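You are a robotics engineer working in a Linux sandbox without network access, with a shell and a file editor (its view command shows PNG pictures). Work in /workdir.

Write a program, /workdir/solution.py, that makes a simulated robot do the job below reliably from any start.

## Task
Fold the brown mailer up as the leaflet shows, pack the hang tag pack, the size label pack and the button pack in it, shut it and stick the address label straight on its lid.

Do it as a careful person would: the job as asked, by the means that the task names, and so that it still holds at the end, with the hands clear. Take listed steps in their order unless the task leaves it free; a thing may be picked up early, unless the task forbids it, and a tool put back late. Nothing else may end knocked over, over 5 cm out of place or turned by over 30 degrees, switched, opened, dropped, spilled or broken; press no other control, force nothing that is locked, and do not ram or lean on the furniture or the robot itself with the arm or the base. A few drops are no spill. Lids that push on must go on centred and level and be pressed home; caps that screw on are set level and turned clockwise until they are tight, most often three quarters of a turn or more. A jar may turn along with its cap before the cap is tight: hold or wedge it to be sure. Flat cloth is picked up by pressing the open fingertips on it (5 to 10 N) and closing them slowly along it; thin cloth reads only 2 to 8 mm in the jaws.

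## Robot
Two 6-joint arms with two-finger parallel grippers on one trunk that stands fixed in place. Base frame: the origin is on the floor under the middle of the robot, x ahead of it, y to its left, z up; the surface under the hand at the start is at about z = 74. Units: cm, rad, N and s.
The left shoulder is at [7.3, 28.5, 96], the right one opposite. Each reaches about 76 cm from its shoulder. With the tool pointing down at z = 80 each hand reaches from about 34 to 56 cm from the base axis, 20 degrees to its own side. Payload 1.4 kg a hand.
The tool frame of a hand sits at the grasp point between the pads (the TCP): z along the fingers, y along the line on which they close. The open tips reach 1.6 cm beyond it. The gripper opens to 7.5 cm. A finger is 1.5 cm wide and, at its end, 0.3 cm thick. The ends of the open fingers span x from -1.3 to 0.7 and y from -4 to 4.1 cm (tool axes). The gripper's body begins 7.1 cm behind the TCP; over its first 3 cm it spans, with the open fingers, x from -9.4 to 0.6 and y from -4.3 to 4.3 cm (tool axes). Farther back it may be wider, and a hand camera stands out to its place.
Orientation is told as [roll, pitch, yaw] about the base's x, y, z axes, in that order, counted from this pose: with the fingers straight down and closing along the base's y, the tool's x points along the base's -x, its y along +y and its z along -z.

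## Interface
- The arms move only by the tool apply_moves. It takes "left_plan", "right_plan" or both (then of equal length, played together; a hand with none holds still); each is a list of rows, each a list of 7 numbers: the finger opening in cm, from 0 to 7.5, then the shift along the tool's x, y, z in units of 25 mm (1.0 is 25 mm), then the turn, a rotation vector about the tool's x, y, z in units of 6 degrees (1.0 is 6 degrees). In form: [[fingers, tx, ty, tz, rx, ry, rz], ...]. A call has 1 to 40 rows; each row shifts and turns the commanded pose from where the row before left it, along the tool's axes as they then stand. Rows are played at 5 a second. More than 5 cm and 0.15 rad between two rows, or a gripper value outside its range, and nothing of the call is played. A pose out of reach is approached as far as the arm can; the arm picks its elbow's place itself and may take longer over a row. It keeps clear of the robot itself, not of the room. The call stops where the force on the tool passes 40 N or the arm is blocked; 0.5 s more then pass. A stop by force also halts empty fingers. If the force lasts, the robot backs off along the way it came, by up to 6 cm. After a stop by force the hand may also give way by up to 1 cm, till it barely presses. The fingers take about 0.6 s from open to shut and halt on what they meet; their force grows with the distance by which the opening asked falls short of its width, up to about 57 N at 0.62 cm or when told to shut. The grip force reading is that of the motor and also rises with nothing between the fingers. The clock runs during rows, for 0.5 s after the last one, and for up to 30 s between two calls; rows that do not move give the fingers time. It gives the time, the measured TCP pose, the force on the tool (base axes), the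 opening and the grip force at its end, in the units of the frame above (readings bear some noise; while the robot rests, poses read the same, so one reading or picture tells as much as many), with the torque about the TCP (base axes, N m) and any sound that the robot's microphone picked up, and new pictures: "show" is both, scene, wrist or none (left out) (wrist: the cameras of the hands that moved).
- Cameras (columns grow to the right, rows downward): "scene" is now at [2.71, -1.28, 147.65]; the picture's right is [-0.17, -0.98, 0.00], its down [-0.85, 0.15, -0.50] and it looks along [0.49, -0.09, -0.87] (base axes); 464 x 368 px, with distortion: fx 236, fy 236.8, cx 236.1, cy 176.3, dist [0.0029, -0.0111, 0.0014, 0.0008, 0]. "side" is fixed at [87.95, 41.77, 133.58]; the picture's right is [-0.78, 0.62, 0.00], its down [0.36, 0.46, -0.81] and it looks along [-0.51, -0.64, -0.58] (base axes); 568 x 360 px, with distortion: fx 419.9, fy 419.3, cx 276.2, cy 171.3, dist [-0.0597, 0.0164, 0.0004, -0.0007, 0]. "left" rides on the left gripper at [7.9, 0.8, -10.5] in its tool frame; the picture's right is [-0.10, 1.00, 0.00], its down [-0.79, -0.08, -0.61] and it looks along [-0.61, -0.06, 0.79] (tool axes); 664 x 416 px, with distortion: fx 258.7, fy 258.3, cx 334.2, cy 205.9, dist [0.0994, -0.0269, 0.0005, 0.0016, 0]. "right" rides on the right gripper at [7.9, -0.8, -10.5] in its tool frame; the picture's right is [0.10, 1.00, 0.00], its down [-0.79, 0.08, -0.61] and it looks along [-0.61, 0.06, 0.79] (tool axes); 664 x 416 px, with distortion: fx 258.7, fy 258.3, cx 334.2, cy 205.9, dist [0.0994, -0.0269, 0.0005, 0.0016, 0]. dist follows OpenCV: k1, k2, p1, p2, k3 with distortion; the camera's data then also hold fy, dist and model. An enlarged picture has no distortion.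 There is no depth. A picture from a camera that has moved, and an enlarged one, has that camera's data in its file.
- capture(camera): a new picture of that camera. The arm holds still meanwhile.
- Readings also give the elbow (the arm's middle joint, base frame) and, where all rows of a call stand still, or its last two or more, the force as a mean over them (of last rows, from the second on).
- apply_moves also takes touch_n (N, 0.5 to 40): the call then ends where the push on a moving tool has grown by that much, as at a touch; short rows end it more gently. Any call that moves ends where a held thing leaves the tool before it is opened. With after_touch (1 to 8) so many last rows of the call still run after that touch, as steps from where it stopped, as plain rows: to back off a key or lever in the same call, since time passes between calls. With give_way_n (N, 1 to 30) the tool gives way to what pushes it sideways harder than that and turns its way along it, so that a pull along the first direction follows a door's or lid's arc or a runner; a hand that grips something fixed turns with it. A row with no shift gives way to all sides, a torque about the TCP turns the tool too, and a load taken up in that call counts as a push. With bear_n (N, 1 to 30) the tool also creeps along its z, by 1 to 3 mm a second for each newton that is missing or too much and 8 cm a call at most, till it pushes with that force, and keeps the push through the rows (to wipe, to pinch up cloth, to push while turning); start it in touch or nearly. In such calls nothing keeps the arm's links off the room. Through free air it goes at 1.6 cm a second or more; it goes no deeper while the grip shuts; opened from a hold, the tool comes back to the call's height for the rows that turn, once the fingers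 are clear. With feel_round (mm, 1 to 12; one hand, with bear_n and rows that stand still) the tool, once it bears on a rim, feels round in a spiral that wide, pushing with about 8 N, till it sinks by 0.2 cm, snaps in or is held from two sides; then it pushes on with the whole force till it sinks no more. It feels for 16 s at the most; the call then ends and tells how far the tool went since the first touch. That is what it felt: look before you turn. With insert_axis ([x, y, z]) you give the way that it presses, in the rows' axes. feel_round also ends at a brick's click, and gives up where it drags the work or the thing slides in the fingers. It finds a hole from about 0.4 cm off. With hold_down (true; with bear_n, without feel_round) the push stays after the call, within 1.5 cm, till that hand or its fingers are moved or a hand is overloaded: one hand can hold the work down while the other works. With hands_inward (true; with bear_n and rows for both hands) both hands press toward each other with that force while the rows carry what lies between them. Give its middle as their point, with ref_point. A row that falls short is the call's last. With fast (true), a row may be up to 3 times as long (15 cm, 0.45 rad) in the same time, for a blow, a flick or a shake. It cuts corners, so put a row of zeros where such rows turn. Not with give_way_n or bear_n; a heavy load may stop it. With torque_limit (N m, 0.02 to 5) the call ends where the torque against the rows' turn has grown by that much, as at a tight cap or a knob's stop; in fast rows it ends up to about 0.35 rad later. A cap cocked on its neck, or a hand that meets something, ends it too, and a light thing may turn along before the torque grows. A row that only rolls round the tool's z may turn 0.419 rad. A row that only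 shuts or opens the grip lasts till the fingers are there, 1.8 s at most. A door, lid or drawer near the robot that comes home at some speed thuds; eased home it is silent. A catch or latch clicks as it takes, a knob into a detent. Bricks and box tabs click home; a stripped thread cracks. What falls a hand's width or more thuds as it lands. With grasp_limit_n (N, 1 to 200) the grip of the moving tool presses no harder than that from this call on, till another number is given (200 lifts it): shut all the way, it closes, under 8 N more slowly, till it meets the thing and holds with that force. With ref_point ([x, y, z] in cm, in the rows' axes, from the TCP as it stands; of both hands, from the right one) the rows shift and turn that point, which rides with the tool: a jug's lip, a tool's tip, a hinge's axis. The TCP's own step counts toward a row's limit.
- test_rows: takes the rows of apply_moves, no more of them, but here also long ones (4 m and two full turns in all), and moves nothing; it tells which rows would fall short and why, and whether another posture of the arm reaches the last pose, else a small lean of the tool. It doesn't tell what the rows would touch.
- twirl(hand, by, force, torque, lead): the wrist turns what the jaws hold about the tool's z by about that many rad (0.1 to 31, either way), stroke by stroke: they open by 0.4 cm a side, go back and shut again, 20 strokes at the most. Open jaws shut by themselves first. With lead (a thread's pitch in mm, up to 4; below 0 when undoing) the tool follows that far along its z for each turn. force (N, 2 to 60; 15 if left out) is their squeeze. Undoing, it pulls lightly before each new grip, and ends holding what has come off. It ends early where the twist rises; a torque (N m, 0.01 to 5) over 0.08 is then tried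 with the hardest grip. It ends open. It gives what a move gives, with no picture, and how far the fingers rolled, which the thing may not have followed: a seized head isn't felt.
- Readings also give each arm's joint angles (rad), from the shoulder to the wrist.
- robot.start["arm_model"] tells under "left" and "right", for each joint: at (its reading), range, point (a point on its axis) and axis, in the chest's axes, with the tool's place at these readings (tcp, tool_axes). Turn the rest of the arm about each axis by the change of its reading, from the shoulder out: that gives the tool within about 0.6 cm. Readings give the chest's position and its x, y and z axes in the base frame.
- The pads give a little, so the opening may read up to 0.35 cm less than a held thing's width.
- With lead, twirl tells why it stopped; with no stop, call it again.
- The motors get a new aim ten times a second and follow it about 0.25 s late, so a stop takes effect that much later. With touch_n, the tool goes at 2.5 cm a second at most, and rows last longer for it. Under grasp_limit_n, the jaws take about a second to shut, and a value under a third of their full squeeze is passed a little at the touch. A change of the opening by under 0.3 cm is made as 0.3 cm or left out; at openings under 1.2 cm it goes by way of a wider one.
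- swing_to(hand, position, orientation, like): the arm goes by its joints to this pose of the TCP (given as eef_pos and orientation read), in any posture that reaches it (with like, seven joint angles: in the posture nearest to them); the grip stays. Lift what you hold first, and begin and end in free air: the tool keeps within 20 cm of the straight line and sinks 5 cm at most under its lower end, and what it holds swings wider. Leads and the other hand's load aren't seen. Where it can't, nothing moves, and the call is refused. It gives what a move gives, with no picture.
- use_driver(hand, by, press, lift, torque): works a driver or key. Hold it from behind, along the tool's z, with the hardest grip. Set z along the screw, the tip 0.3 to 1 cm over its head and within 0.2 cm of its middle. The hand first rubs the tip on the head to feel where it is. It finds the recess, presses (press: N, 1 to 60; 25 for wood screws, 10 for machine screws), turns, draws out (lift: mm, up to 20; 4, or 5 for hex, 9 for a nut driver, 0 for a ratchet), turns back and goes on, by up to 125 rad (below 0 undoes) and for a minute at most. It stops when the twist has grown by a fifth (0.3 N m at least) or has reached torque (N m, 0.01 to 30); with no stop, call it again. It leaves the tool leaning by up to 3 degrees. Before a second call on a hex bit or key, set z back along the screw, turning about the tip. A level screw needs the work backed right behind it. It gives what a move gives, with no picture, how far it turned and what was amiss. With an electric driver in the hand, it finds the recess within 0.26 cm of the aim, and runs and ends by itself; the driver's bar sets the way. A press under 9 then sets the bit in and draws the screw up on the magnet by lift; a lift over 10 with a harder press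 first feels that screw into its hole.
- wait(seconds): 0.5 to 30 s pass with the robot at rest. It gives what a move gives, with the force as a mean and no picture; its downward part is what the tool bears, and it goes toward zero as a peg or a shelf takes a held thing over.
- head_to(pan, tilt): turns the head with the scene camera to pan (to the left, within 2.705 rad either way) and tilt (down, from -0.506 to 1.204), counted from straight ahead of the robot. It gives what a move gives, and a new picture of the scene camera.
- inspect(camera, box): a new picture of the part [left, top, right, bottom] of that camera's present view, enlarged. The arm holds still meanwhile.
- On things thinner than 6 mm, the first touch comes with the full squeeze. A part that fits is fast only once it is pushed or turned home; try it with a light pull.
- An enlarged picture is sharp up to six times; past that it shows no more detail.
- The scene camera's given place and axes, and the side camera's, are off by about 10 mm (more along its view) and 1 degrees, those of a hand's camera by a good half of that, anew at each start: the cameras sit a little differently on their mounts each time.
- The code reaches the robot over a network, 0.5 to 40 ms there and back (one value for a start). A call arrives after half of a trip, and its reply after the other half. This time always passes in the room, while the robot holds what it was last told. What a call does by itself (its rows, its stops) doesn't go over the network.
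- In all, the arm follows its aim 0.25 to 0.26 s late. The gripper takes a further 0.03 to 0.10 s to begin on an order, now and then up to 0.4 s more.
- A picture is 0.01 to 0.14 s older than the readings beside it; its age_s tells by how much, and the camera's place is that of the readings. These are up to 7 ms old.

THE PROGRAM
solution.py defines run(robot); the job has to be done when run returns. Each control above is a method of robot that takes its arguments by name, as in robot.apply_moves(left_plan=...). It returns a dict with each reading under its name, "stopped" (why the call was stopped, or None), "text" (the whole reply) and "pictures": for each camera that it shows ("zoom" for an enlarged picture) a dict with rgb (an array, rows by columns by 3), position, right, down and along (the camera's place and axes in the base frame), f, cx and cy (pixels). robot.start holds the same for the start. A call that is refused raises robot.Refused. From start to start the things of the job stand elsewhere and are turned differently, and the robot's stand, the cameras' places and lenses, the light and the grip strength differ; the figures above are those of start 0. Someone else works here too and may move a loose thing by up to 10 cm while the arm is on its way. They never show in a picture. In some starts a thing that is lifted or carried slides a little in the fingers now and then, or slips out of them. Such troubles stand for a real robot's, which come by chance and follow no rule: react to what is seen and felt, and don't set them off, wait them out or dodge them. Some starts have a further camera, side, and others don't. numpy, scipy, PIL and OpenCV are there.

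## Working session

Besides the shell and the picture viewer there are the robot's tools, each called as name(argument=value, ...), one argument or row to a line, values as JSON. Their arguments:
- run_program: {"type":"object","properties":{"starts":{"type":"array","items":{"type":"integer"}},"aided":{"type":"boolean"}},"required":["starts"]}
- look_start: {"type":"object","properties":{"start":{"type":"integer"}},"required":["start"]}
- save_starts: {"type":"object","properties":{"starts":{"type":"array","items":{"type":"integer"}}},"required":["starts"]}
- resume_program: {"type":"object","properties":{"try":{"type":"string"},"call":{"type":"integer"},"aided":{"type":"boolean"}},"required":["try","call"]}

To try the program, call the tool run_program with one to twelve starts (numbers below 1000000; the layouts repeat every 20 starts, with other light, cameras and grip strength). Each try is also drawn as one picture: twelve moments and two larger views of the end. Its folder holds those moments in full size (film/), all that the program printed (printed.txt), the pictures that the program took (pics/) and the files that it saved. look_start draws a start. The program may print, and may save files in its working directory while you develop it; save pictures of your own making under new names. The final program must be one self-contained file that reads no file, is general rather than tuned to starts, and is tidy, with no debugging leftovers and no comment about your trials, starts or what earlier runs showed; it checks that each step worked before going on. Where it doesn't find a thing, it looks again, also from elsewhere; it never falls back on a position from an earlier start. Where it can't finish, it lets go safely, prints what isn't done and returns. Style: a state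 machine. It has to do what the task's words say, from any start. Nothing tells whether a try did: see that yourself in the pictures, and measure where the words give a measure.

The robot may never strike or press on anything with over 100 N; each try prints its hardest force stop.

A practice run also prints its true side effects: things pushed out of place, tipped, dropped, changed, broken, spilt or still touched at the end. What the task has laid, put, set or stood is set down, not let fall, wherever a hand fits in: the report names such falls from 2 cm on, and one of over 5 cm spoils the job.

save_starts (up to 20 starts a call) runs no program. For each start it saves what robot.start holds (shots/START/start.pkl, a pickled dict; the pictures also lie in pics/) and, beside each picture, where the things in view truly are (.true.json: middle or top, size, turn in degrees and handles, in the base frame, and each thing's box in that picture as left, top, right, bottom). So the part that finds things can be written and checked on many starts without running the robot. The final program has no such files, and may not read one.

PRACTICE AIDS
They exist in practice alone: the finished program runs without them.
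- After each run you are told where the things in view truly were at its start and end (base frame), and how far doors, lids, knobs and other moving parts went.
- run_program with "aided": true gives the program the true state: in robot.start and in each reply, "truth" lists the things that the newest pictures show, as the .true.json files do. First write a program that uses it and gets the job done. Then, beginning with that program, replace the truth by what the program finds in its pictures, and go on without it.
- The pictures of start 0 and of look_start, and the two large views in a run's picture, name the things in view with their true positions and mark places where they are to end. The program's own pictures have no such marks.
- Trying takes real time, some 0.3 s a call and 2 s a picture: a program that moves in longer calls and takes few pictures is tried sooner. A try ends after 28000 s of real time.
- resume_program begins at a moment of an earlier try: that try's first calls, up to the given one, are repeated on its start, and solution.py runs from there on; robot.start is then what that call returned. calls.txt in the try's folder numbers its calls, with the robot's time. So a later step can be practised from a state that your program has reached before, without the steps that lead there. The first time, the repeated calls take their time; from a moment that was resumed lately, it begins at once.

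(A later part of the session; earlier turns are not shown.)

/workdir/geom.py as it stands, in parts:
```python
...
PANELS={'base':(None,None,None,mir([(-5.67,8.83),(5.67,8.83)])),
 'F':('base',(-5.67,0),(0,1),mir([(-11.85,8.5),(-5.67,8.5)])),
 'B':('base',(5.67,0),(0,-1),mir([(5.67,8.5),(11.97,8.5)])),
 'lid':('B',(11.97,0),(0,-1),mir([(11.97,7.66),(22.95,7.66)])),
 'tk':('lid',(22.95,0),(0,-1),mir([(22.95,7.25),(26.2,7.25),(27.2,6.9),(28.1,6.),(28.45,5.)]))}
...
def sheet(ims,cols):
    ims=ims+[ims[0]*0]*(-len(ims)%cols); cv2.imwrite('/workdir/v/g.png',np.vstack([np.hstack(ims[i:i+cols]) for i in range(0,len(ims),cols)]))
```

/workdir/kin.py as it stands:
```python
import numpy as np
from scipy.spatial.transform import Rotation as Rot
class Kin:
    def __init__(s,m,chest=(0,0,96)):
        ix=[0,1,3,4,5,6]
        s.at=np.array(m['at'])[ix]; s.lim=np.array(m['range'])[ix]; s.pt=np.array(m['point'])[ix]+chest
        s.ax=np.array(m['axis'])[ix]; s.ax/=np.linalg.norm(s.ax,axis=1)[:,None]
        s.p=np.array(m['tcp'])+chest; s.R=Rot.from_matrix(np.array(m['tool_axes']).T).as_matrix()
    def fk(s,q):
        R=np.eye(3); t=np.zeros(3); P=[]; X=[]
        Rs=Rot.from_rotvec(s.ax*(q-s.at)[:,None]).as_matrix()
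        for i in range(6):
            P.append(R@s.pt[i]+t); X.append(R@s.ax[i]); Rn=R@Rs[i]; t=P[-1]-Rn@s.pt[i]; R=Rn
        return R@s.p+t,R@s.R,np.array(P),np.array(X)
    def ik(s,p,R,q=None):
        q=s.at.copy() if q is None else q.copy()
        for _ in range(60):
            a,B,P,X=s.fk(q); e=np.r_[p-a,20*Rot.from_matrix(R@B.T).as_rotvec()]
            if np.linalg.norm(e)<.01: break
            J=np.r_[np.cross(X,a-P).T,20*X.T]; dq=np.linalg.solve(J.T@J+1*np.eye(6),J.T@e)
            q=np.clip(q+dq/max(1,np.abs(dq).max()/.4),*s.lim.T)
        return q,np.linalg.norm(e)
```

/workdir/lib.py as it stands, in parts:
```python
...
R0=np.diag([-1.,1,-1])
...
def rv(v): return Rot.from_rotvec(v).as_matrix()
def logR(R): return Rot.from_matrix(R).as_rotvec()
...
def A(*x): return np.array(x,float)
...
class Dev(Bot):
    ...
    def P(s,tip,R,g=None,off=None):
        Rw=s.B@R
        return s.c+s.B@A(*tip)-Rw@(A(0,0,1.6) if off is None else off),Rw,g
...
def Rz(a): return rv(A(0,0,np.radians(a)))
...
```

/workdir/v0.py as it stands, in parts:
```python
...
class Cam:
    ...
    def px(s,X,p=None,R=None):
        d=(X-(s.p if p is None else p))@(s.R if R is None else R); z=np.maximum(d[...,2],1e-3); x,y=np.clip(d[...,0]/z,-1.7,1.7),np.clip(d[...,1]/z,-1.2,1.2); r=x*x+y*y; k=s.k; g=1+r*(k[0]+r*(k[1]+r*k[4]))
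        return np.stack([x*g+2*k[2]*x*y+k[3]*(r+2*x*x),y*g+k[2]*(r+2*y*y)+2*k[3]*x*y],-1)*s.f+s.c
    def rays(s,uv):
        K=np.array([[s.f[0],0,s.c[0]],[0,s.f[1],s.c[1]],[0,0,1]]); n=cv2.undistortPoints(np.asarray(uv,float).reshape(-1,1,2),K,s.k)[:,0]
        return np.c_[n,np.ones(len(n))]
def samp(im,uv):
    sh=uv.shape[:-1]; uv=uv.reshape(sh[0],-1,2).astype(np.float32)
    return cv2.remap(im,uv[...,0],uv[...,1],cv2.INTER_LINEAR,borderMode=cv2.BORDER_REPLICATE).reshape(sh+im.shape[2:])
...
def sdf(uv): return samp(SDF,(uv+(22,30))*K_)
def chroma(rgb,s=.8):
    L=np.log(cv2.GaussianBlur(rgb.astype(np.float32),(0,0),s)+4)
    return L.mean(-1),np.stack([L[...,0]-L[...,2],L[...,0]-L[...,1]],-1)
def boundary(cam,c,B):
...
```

View /workdir/v/g.png

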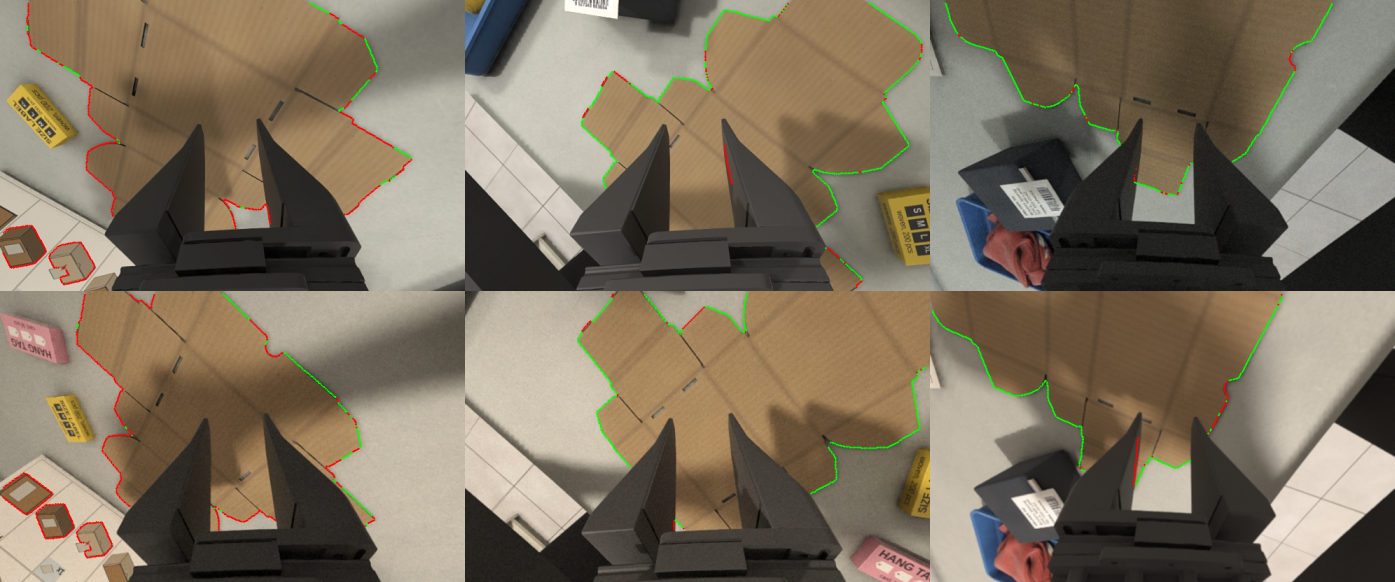

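```bash
cd /workdir && cat > v1.py <<'E'
from v0 import *
from kin import Kin
import sys
def load(run,c,yaw):
    out,T,am=pickle.load(open(f'runs/{run}/cal.pkl','rb')); K={h:Kin(am[h]) for h in('left','right')}; V=[]; qp={}
    for d in out:
        h=d['h']; cam=Cam(d['pic']); q,mask=boundary(cam,A(*c,74),Rz(yaw)); cp=d['cap'] if h+'_eef_pos' in d['cap'] else d
        j=A(*cp[h+'_joint angles'])[[0,1,3,4,5,6]]; p,R,P,X=K[h].fk(j); pm=A(*cp[h+'_eef_pos']); Rm=Rot.from_euler('xyz',cp[h+'_orientation']).as_matrix()@R0
        ms=[(P[1]+P[2])/2,(P[2]+P[3])/2,P[3],P[4],p+R@A(-4,0,-11)]; w=[1.5,1.,.4,.4,.8]; first=[1,2,3,4,5]
        tq=A(*[sum(wi*np.cross(m-P[i],(0,0,-1))@X[i] for m,wi,f in zip(ms,w,first) if f>=i) for i in range(6)])/10
        V.append(dict(h=h,cam=cam,q=q[::3],r=cam.rays(q[::3]),j=j,P=P,X=X,pm=pm,Rm=Rm,tq=tq,dirn=np.sign(j-qp.get(h,j)),fk=(p-pm,np.degrees(logR(R@Rm.T))))); qp[h]=j
    return V
def pose(v,dq,mount,extra=None):
    p,R=v['cam'].p+v['Rm']@mount[:3],rv(v['Rm']@mount[3:])@v['cam'].R
    Rs=Rot.from_rotvec(v['X']*dq[:,None]).as_matrix()
    for i in range(5,-1,-1): p=v['P'][i]+Rs[i]@(p-v['P'][i]); R=Rs[i]@R
    if extra is not None: p=p+extra[:3]; R=rv(extra[3:])@R
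    return p,R
def back(v,p,R,c,B):
    d=v['r']@R.T@B; o=(p-c)@B; dz=np.minimum(d[:,2],-.05); uv=[(o+d*((z-o[2])/dz)[:,None])[:,:2] for z in(0,.3)]; e=[sdf(x) for x in uv]
    return np.minimum(*e)*20/(-o[2]/dz)*np.sqrt(-dz/np.linalg.norm(d,axis=1)),np.where((e[0]<e[1])[:,None],*uv)
def gn(f,x,sig,steps,h):
    for sc in steps:
        e=f(x); J=np.stack([(f(x+np.eye(len(x))[i]*h[i])-e)/h[i] for i in range(len(x))],1); w=1/(1+(e/sc)**2)**2/max(sc,.1)**2/15
        x=x-np.linalg.solve(J.T@(J*w[:,None])+np.diag(1/sig**2),J.T@(w*e)+x/sig**2)
    return x
D=np.radians
if __name__=='__main__':
  allp=[]
  for run,c,yaw in(('019_start9',(39.2,.7),6),('019_start12',(43.3,2.2),-5)):
    VV=load(run,c,yaw); c=A(*c,74)
    for h in('left','right'):
        V=[v for v in VV if v['h']==h]; print(run,h,'fk err',np.abs([np.r_[v['fk']] for v in V]).max(0))
        for name,ss in(('offs',(0,0,0)),('+sag',(1,0,0)),('+play',(1,1,0)),('+base',(1,1,1))):
            sig=np.r_[[D(3)]*6,[.4]*3,[D(1)]*3,[D(1)*ss[0]+1e-6]*6,[D(.5)*ss[1]+1e-6]*6,[1*ss[2]+1e-4]*3,D(.4)]; hh=np.r_[[.002]*6,[.05]*3,[.002]*3,[.001]*6,[.002]*6,[.05]*3,.002]
            dq=lambda v,x:x[:6]+x[12:18]*v['tq']+x[18:24]*v['dirn']
            f=lambda x:np.concatenate([back(v,*pose(v,dq(v,x),x[6:12]),c+x[24:27],Rz(yaw+np.degrees(x[27])))[0] for v in V])
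            x=gn(f,np.zeros(28),sig,[3,2,2,1,1,.5,.5,.3,.3,.2,.2,.15,.15],hh); e=f(x)
            X=np.array([gn(lambda y:back(v,*pose(v,dq(v,x),x[6:12],y),c+x[24:27],Rz(yaw+np.degrees(x[27])))[0],np.zeros(6),np.r_[[.5]*3,[D(1)]*3],[.3,.2,.15,.15],np.r_[[.05]*3,[.002]*3]) for v in V])
            tp=np.array([y[:3]+np.cross(y[3:],v['pm']-v['cam'].p) for y,v in zip(X,V)])
            print(' ',name,'med %.3f'%np.median(abs(e)),'tcp rms',tp.std(0),'rot',np.degrees(X[:,3:]).std(0),'\n      off',np.degrees(x[:6]),'mnt',x[6:9],np.degrees(x[9:12]),'sag',np.degrees(x[12:18]),'play',np.degrees(x[18:24]),x[24:27])
        for y,v in zip(X,V): allp.append(back(v,*pose(v,dq(v,x),x[6:12],y),c+x[24:27],Rz(yaw+np.degrees(x[27])))[1])
  pickle.dump(np.vstack(allp),open('outl.pkl','wb'))
E
time python3 v1.py
```

```text
019_start9 left fk err [0.07 0.05 0.08 0.14 0.15 0.11]
  offs med 0.261 tcp rms [0.14 0.18 0.18] rot [0.3 0.2 0.2] 
      off [-0.64  3.56 -3.22  4.81  3.17  0.25] mnt [-0.81  0.82  0.19] [1.39 0.64 0.95] sag [ 0. -0.  0.  0. -0. -0.] play [-0.  0.  0. -0.  0. -0.] [-0.  0.  0.]
  +sag med 0.245 tcp rms [0.12 0.19 0.16] rot [0.33 0.19 0.23] 
      off [-0.86  2.22 -6.88  4.12  2.71 -0.42] mnt [-1.01  1.02  0.32] [1.37 0.68 0.86] sag [ 0.    0.02  0.93  0.6  -1.04  0.01] play [-0.  0.  0. -0.  0. -0.] [-0.  0. -0.]
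  +play med 0.243 tcp rms [0.12 0.16 0.17] rot [0.34 0.2  0.24] 
      off [-0.95  2.69 -7.3   4.25  2.57 -0.27] mnt [-0.87  0.88  0.17] [1.13 0.58 0.97] sag [ 0.    0.02  0.91  0.82 -0.76  0.03] play [-0.11  0.1   0.15  0.1   0.19 -0.03] [-0.  0. -0.]
  +base med 0.132 tcp rms [0.11 0.13 0.16] rot [0.22 0.2  0.16] 
      off [ 0.6  -1.43 -1.12  5.01  2.05  1.31] mnt [-0.9   0.83  0.09] [0.66 0.38 1.69] sag [ 0.    0.07  0.66 -0.81  0.11  0.01] play [ 0.02  0.18  0.22  0.14 -0.01 -0.03] [-2.83  0.42  0.66]
019_start9 right fk err [0.05 0.08 0.08 0.09 0.16 0.13]
  offs med 0.201 tcp rms [0.13 0.14 0.15] rot [0.25 0.28 0.24] 
      off [ 0.82 -0.73  2.81 -4.59  0.01 -0.33] mnt [-0.27  0.16 -0.15] [-0.03 -0.6   1.2 ] sag [ 0.  0.  0. -0.  0. -0.] play [ 0.  0.  0.  0. -0.  0.] [ 0.  0. -0.]
  +sag med 0.147 tcp rms [0.1  0.12 0.11] rot [0.25 0.22 0.24] 
      off [ 0.68 -1.81  2.47 -4.78 -0.25 -0.74] mnt [-0.35  0.2  -0.24] [ 0.19 -0.45  1.5 ] sag [ 0.    0.07  0.18 -0.96  0.32  0.04] play [-0.  0. -0.  0. -0.  0.] [ 0.  0. -0.]
  +play med 0.141 tcp rms [0.09 0.12 0.1 ] rot [0.24 0.22 0.24] 
      off [ 0.76 -1.73  2.37 -4.88 -0.16 -0.92] mnt [-0.37  0.17 -0.26] [ 0.08 -0.4   1.55] sag [ 0.    0.07  0.2  -0.91 -0.05 -0.01] play [-0.03 -0.03 -0.01  0.09 -0.1   0.03] [ 0.  0. -0.]
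  +base med 0.119 tcp rms [0.09 0.1  0.08] rot [0.22 0.16 0.19] 
      off [ 1.08  0.39  0.27 -4.81 -0.31 -0.75] mnt [-0.37  0.08  0.02] [ 0.02 -0.28  1.42] sag [ 0.   -0.    0.23 -0.47  0.13 -0.04] play [-0.1  -0.02 -0.01  0.05 -0.1  -0.1 ] [ 0.38  0.86 -0.39]
019_start12 left fk err [0.05 0.06 0.05 0.1  0.16 0.1 ]
  offs med 0.122 tcp rms [0.09 0.11 0.11] rot [0.16 0.13 0.21] 
      off [-1.09  1.2  -0.32  0.45 -1.05  2.09] mnt [-0.59  0.54  0.41] [ 0.62 -0.12  2.61] sag [ 0. -0.  0.  0. -0. -0.] play [-0. -0.  0. -0.  0. -0.] [-0.  0. -0.]
  +sag med 0.113 tcp rms [0.07 0.1  0.11] rot [0.13 0.12 0.2 ] 
      off [-1.16  1.51 -2.01  0.14 -1.25  1.93] mnt [-0.67  0.52  0.46] [ 0.46 -0.14  2.63] sag [ 0.   -0.06  0.42 -0.18 -0.93  0.02] play [-0.  0.  0.  0.  0. -0.] [-0.  0. -0.]
  +play med 0.119 tcp rms [0.08 0.11 0.13] rot [0.15 0.14 0.18] 
      off [-1.15  1.47 -2.09  0.14 -1.24  1.73] mnt [-0.62  0.48  0.48] [ 0.44 -0.1   2.39] sag [ 0.   -0.06  0.43 -0.14 -0.63 -0.06] play [-0.03  0.18  0.24  0.11  0.01 -0.09] [-0.  0. -0.]
  +base med 0.111 tcp rms [0.08 0.09 0.14] rot [0.19 0.15 0.2 ] 
      off [ 0.06 -0.08 -0.38  0.45 -1.5   1.8 ] mnt [-0.45  0.41  0.47] [ 0.39 -0.37  2.21] sag [ 0.   -0.02  0.36 -0.57 -0.15 -0.03] play [ 0.    0.22  0.27  0.13 -0.02 -0.03] [-1.23 -0.47  0.25]
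019_start12 right fk err [0.07 0.06 0.09 0.15 0.16 0.19]
  offs med 0.112 tcp rms [0.08 0.09 0.06] rot [0.14 0.11 0.22] 
      off [ 0.43  0.12  0.68 -1.    2.23  2.7 ] mnt [-0.01  0.29 -0.25] [ 0.03 -0.25  2.19] sag [ 0. -0.  0. -0.  0.  0.] play [-0. -0.  0.  0. -0.  0.] [-0.  0. -0.]
  +sag med 0.110 tcp rms [0.07 0.09 0.07] rot [0.14 0.11 0.22] 
      off [ 0.4   0.2  -0.97 -1.24  2.24  2.66] mnt [-0.04  0.27 -0.26] [-0.04 -0.21  2.16] sag [ 0.   -0.03  0.41 -0.51  0.09  0.05] play [-0. -0.  0.  0. -0.  0.] [-0.  0. -0.]
  +play med 0.104 tcp rms [0.07 0.08 0.06] rot [0.13 0.11 0.21] 
      off [ 0.38  0.41 -1.19 -1.13  2.21  2.62] mnt [ 0.01  0.3  -0.31] [-0.02 -0.3   2.23] sag [ 0.   -0.03  0.39 -0.45  0.1  -0.01] play [-0.1   0.05  0.1   0.02 -0.05 -0.01] [-0.  0. -0.]
  +base med 0.101 tcp rms [0.08 0.07 0.06] rot [0.12 0.1  0.21] 
      off [ 1.23  0.43 -0.55 -1.49  2.11  2.99] mnt [ 0.05  0.28 -0.2 ] [ 0.06 -0.38  2.  ] sag [ 0.   -0.02  0.32 -0.3   0.25 -0.06] play [-0.1   0.02  0.06  0.01 -0.07 -0.  ] [-0.52  0.58 -0.28]
real	0m21.706s
user	0m40.065s
sys	0m0.142s
```

```bash
cd /workdir && cat > t.py <<'E'
from v0 import *
P=pickle.load(open('outl.pkl','rb')); k=30; im=np.full((26*k,44*k,3),255,np.uint8)
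f=lambda p:np.round(np.c_[(p[:,0]+14)*k,(24-p[:,1])*k]).astype(np.int32)
for x in range(-14,30): cv2.line(im,((x+14)*k,0),((x+14)*k,2000),(225,)*3 if x%5 else (170,)*3)
for y in range(0,25): cv2.line(im,(0,(24-y)*k),(2000,(24-y)*k),(225,)*3 if y%5 else (170,)*3)
e=sdf(P); P=P[abs(e)<.7]
for s,col in((1,(255,0,0)),(-1,(0,160,0))):
    Q=P[P[:,1]*s>0]*(1,s)
    for x,y in f(Q): im[y,x]=col
for p in PANELS.values(): cv2.polylines(im,[f(np.array(p[3]))],True,(0,0,255))
cv2.imwrite('v/g.png',im)
E
python3 t.py
```

```text
Traceback (most recent call last):
  File "/workdir/t.py", line 6, in <module>
    e=sdf(P); P=P[abs(e)<.7]
  File "/workdir/v0.py", line 22, in sdf
    def sdf(uv): return samp(SDF,(uv+(22,30))*K_)
                        ~~~~^^^^^^^^^^^^^^^^^^^^^
  File "/workdir/v0.py", line 17, in samp
    return cv2.remap(im,uv[...,0],uv[...,1],cv2.INTER_LINEAR,borderMode=cv2.BORDER_REPLICATE).reshape(sh+im.shape[2:])
           ~~~~~~~~~^^^^^^^^^^^^^^^^^^^^^^^^^^^^^^^^^^^^^^^^^^^^^^^^^^^^^^^^^^^^^^^^^^^^^^^^^
cv2.error: OpenCV(4.12.0) /io/opencv/modules/imgproc/src/imgwarp.cpp:1713: error: (-215:Assertion failed) dst.cols < SHRT_MAX && dst.rows < SHRT_MAX && src.cols < SHRT_MAX && src.rows < SHRT_MAX in function 'remap'
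```

View /workdir/v/g.png

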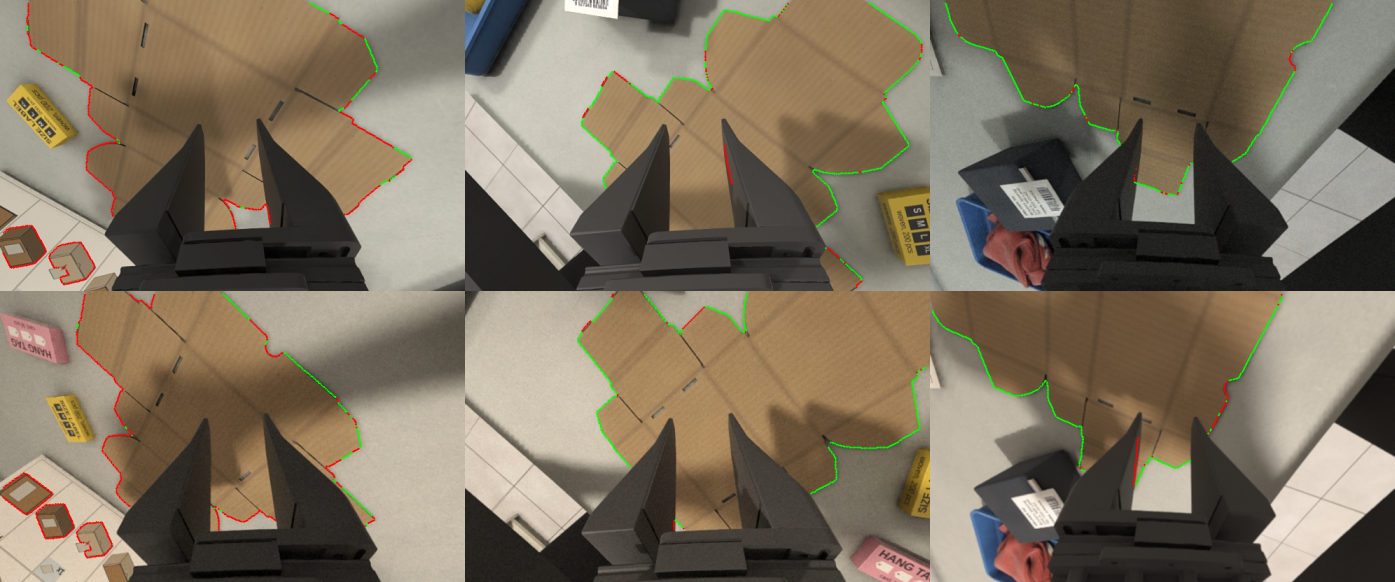

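```bash
cd /workdir && sed -i 's/e=sdf(P); P=P\[abs(e)<.7\]/e=np.concatenate([sdf(x) for x in np.array_split(P,5)]); P=P[abs(e)<.7]/' t.py && python3 t.py && echo ok
```

```text
ok
```

View /workdir/v/g.png

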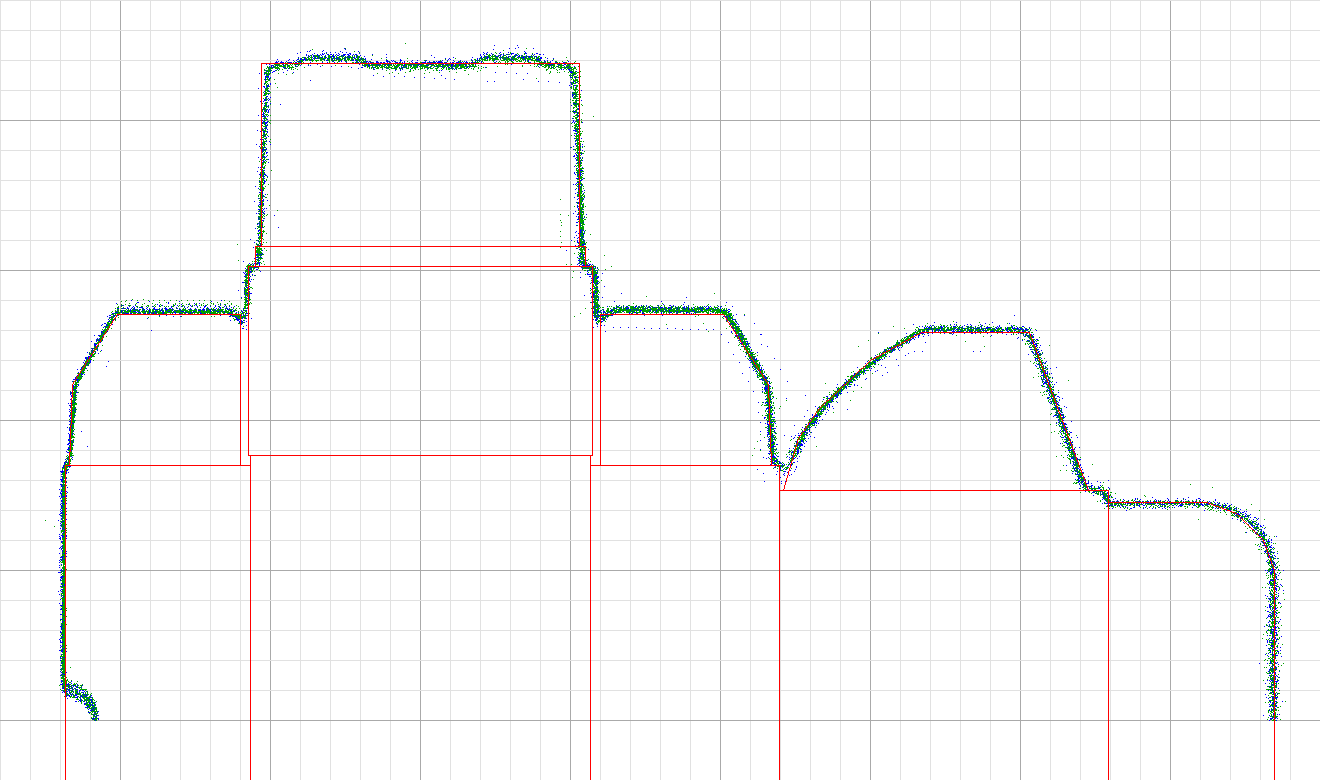

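```bash
cd /workdir
cat > t.py <<'E'
from v0 import *
ims=[]
for run in('019_start9','019_start12'):
    out,T,am=pickle.load(open(f'runs/{run}/cal.pkl','rb'))
    for h in('left','right'):
        V=[d for d in out if d['h']==h]; im=np.median([d['pic']['rgb'] for d in V],0)[...,::-1]; d=V[3]; cam=Cam(d['pic']); pm=A(*d[h+'_eef_pos']); Rm=Rot.from_euler('xyz',d[h+'_orientation']).as_matrix()@R0; g=d[h+'_grip_width']
        im=cv2.resize((255*(im[155:235,260:410]/255)**.6).astype(np.uint8),None,fx=4.5,fy=4.5,interpolation=cv2.INTER_CUBIC)
        for s in(1,-1):
            for x,y,z in((.65,0,1.6),(.65,.24,1.6),(-.55,0,1.6),(.65,0,0),(.65,.5,0),(-1.9,0,0)):
                u=(cam.px(pm+Rm@A(x,s*(g/2+y),z))-(260,155)+.5)*4.5-.5; cv2.circle(im,tuple(int(v) for v in u),2,(0,255,0),-1)
        ims.append(im)
sheet(ims,2)
E
python3 t.py
```

```text
(no output)
```

View /workdir/v/g.png

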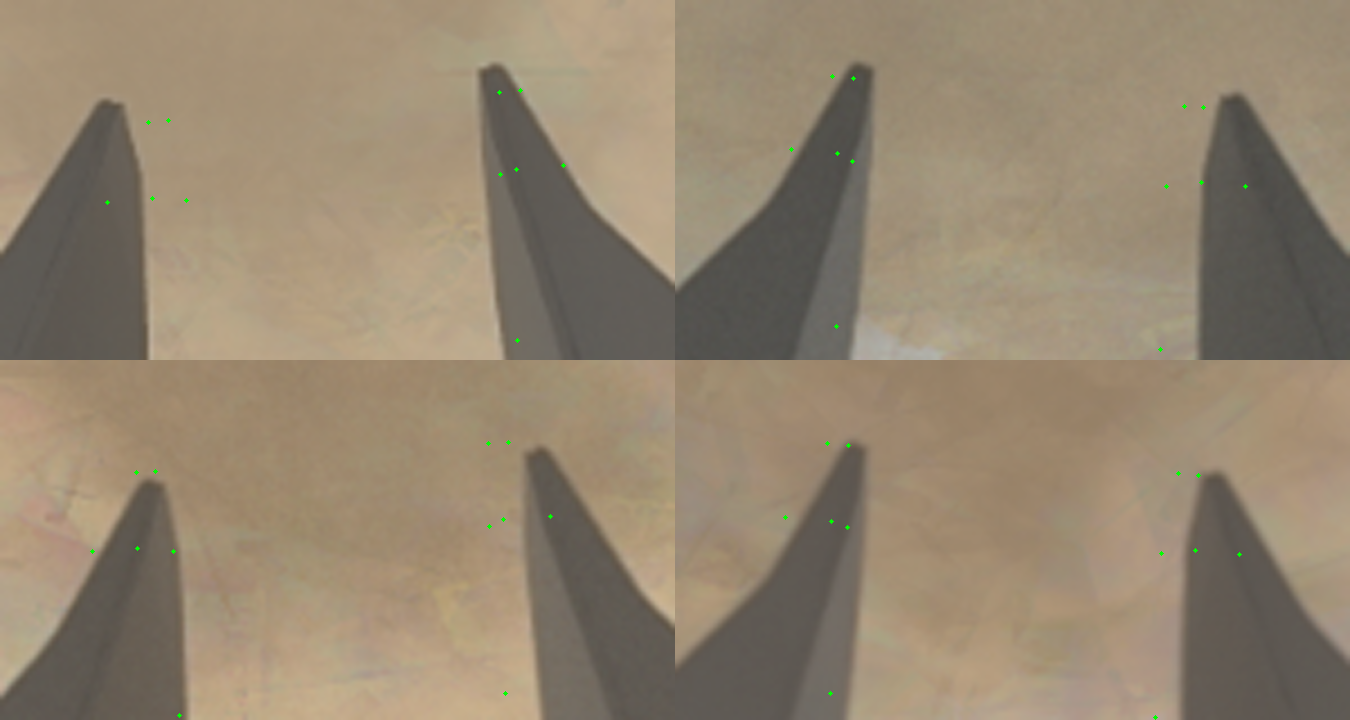

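```bash
cd /workdir && cat > t.py <<'E'
from v0 import *
import json,glob
R={}; ims=[]
for i in range(20):
    T={}
    for f in glob.glob(f'shots/{i}/pics/*.true.json'):
        for t in json.load(open(f))['things']: T[t['name']]=t
    s=pickle.load(open(f'shots/{i}/start.pkl','rb'))
    for cn in('scene','left','right'):
        cam=Cam(s['pictures'][cn]); L,C=chroma(cam.rgb); F=np.dstack([L,C])
        def get(X):
            uv=cam.px(X); ok=(uv>0).all(1)&(uv<(cam.W-1,cam.H-1)).all(1)&((X-cam.p)@cam.R[:,2]>3)
            return samp(F,uv[ok]) if ok.sum()>10 else np.zeros((0,3))
        g=np.mgrid[30:62:.7,-40:15:.7].reshape(2,-1).T; v=get(np.c_[g,np.full(len(g),74)])
        if len(v)<200: continue
        v=v[v[:,0]>np.percentile(v[:,0],60)]; v=v[v[:,1]<np.percentile(v[:,1],10)+.15]; tb=np.median(v,0); R.setdefault(('table',cn),[]).append(tb)
        for n in('brown mailer','hang tag pack','size label pack','button pack'):
            t=T[n]; g=np.mgrid[-.4:.4:.04,-.4:.4:.04].reshape(2,-1).T*t['size'][:2]; v=get(np.c_[g,np.full(len(g),t['size'][2]/2)]@Rz(t['yaw']).T+t['centre'])-tb
            v=v[(np.hypot(v[:,1],v[:,2])>.15)&(v[:,0]>-1.2)]
            if len(v)>200: R.setdefault((n,cn),[]).append(np.median(v,0))
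    im=s['pictures']['scene']['rgb'][40:280,70:390,::-1]; ims.append(im)
for k in sorted(R): v=np.array(R[k]); print(k,len(v),np.median(v,0),v.min(0),v.max(0))
sheet(ims,5)
E
python3 t.py
```

```text
('brown mailer', 'left') 20 [-0.42  0.43  0.19] [-0.69  0.42  0.17] [-0.21  0.46  0.19]
('brown mailer', 'right') 20 [-0.43  0.43  0.18] [-0.64  0.42  0.18] [-0.2   0.46  0.2 ]
('brown mailer', 'scene') 20 [-0.45  0.43  0.19] [-0.67  0.41  0.17] [-0.14  0.45  0.19]
('button pack', 'left') 6 [-0.27 -0.05 -0.29] [-0.64 -0.05 -0.31] [-0.16 -0.04 -0.27]
('button pack', 'right') 14 [-0.21 -0.05 -0.29] [-0.3  -0.07 -0.34] [-0.14 -0.04 -0.27]
('button pack', 'scene') 16 [-0.2  -0.04 -0.23] [-0.35 -0.04 -0.26] [-0.09 -0.03 -0.19]
('hang tag pack', 'left') 7 [-0.13  0.23  0.33] [-0.31  0.19  0.26] [0.04 0.24 0.34]
('hang tag pack', 'right') 17 [-0.13  0.22  0.31] [-0.48  0.13  0.23] [0.04 0.24 0.35]
('hang tag pack', 'scene') 16 [-0.1   0.16  0.23] [-0.38  0.14  0.2 ] [0.05 0.2  0.27]
('size label pack', 'left') 5 [-0.42  0.85  0.14] [-0.81  0.69  0.13] [-0.4   1.    0.16]
('size label pack', 'right') 17 [-0.36  0.74  0.13] [-0.68  0.58  0.12] [-0.24  0.89  0.16]
('size label pack', 'scene') 15 [-0.36  0.66  0.13] [-0.75  0.57  0.11] [-0.28  0.72  0.15]
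('table', 'left') 20 [5.04 0.12 0.02] [ 4.72  0.   -0.05] [5.34 0.24 0.1 ]
('table', 'right') 20 [5.04 0.12 0.03] [ 4.89  0.02 -0.03] [5.43 0.21 0.07]
('table', 'scene') 20 [5.05 0.13 0.04] [ 4.83  0.01 -0.06] [5.17 0.29 0.12]
```

View /workdir/v/g.png

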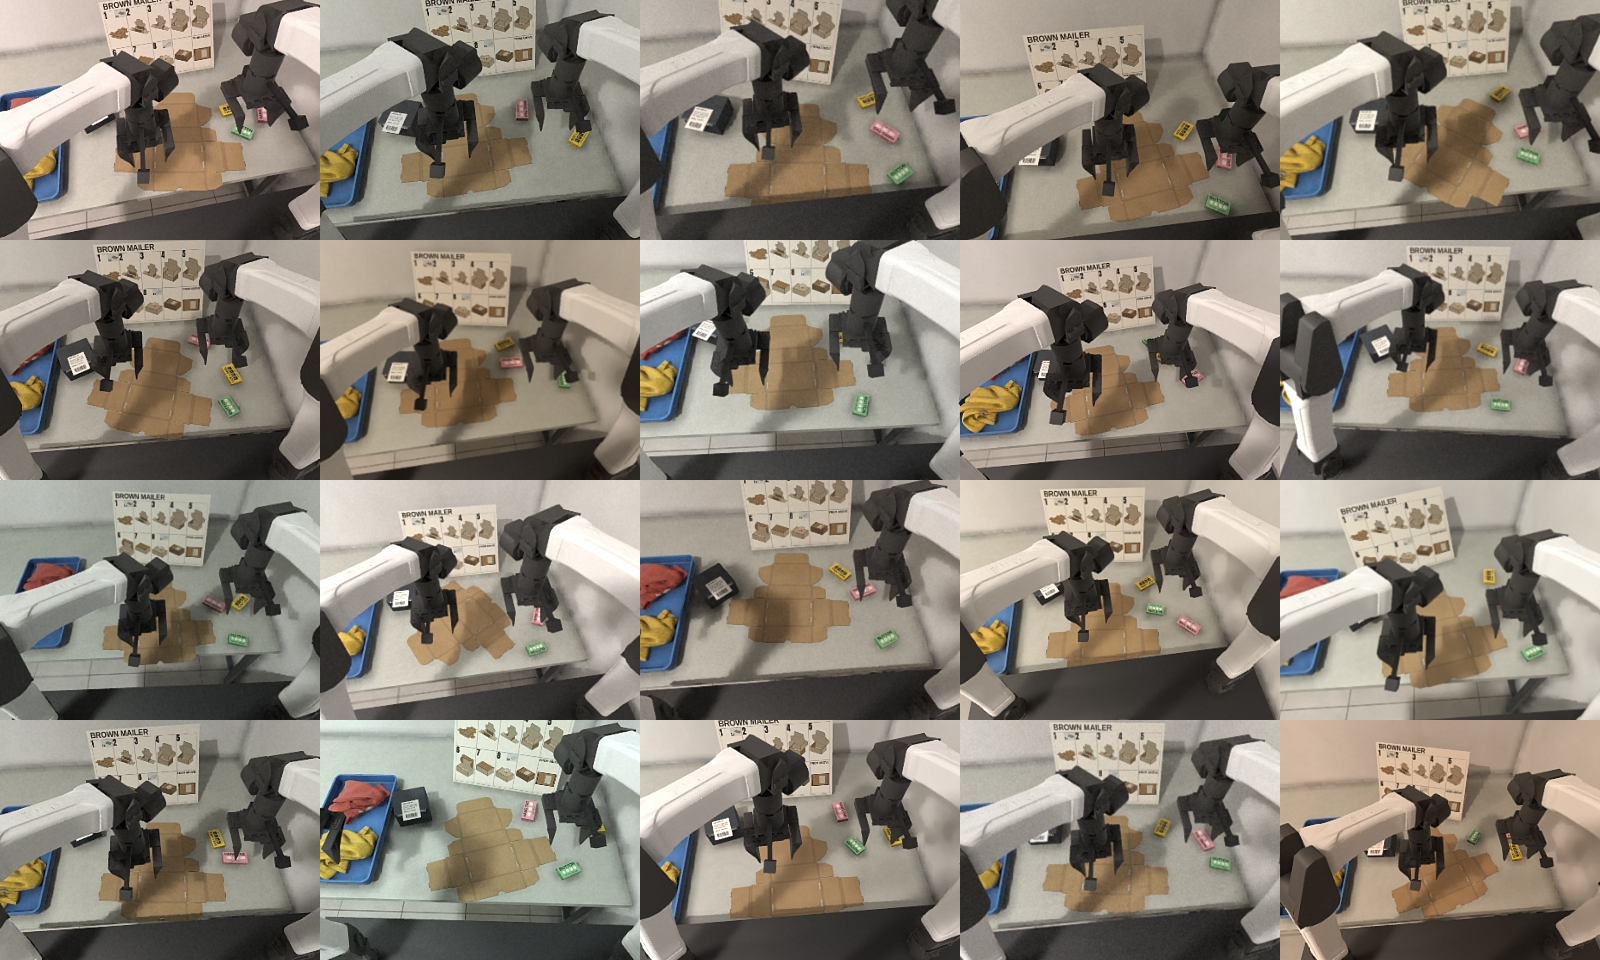

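```bash
cd /workdir
python3 - <<'E'
import cv2,json,pickle
print(cv2.imread('/workdir/runs/018_start9/pics/012_zoom.png').shape,cv2.imread('/workdir/runs/018_start9/pics/010_zoom.png').shape,open('/workdir/runs/018_start9/pics/012_zoom.json').read())
out,T,am=pickle.load(open('/workdir/runs/019_start9/cal.pkl','rb')); print([k for k in out[0]['cap']],out[0]['cap']['text'][:300]); print(out[0]['text'])
E
head -5 runs/018_start9/calls.txt | cut -c1-200
```

```text
(374, 464, 3) (357, 568, 3) {"position": [2.65, 0.39, 147.55], "right": [0.0513, -0.9987, 0.0001], "down": [-0.8716, -0.0448, -0.4882], "along": [0.4876, 0.025, -0.8727], "f": 1033.8, "cx": 318.1, "cy": 166.1, "age_s": 0.043}
['stopped', 'text', 'taken', 'truth'] taken
time_s: 5.0
left_eef_pos: [32.71, 7.64, 84.41]
left_orientation: [-0.7, 0.023, 0.862]
left_contact_force: [0.3, 1.4, 1.0]
left_wrist_torque: [0.06, 0.03, -0.04]
left_grip_width: 4.0
left_grasp_force: 0.1
left_joint angles: [0.499, 0.077, 0.0, 2.621, -0.244, 1.419, 1.424]
left_elbow: [9.51, 28.09, 122.3]
right_eef_pos: [30.1, -27.85, 95.92]
right_orientation: [-0.002, 0.002, -0.005]
right_contact_force: [0.4, 0.5, -0.1]
right_wrist_torque: [0.0, -0.03, -0.01]
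right_grip_width: 4.0
right_grasp_force: 0.0
right_joint angles: [0.075, 0.059, 0.0, 1.848, 1.237, 1.573, 0.08]
right_elbow: [9.48, -29.71, 122.4]
left joints allow a turn about the tool's z of: [3.665, -0.524]
chest position: [0.0, -0.0, 96.01]
chest axes: [[1.0, 0.0, 0.0], [0.0, 1.0, 0.0], [0.0, 0.0, 1.0]]
head pan, tilt: [0.051, 1.061]
1 0.1 s capture
2 0.1 s capture
3 3.6 s apply_moves
4 5.2 s apply_moves
5 6.7 s apply_moves
```

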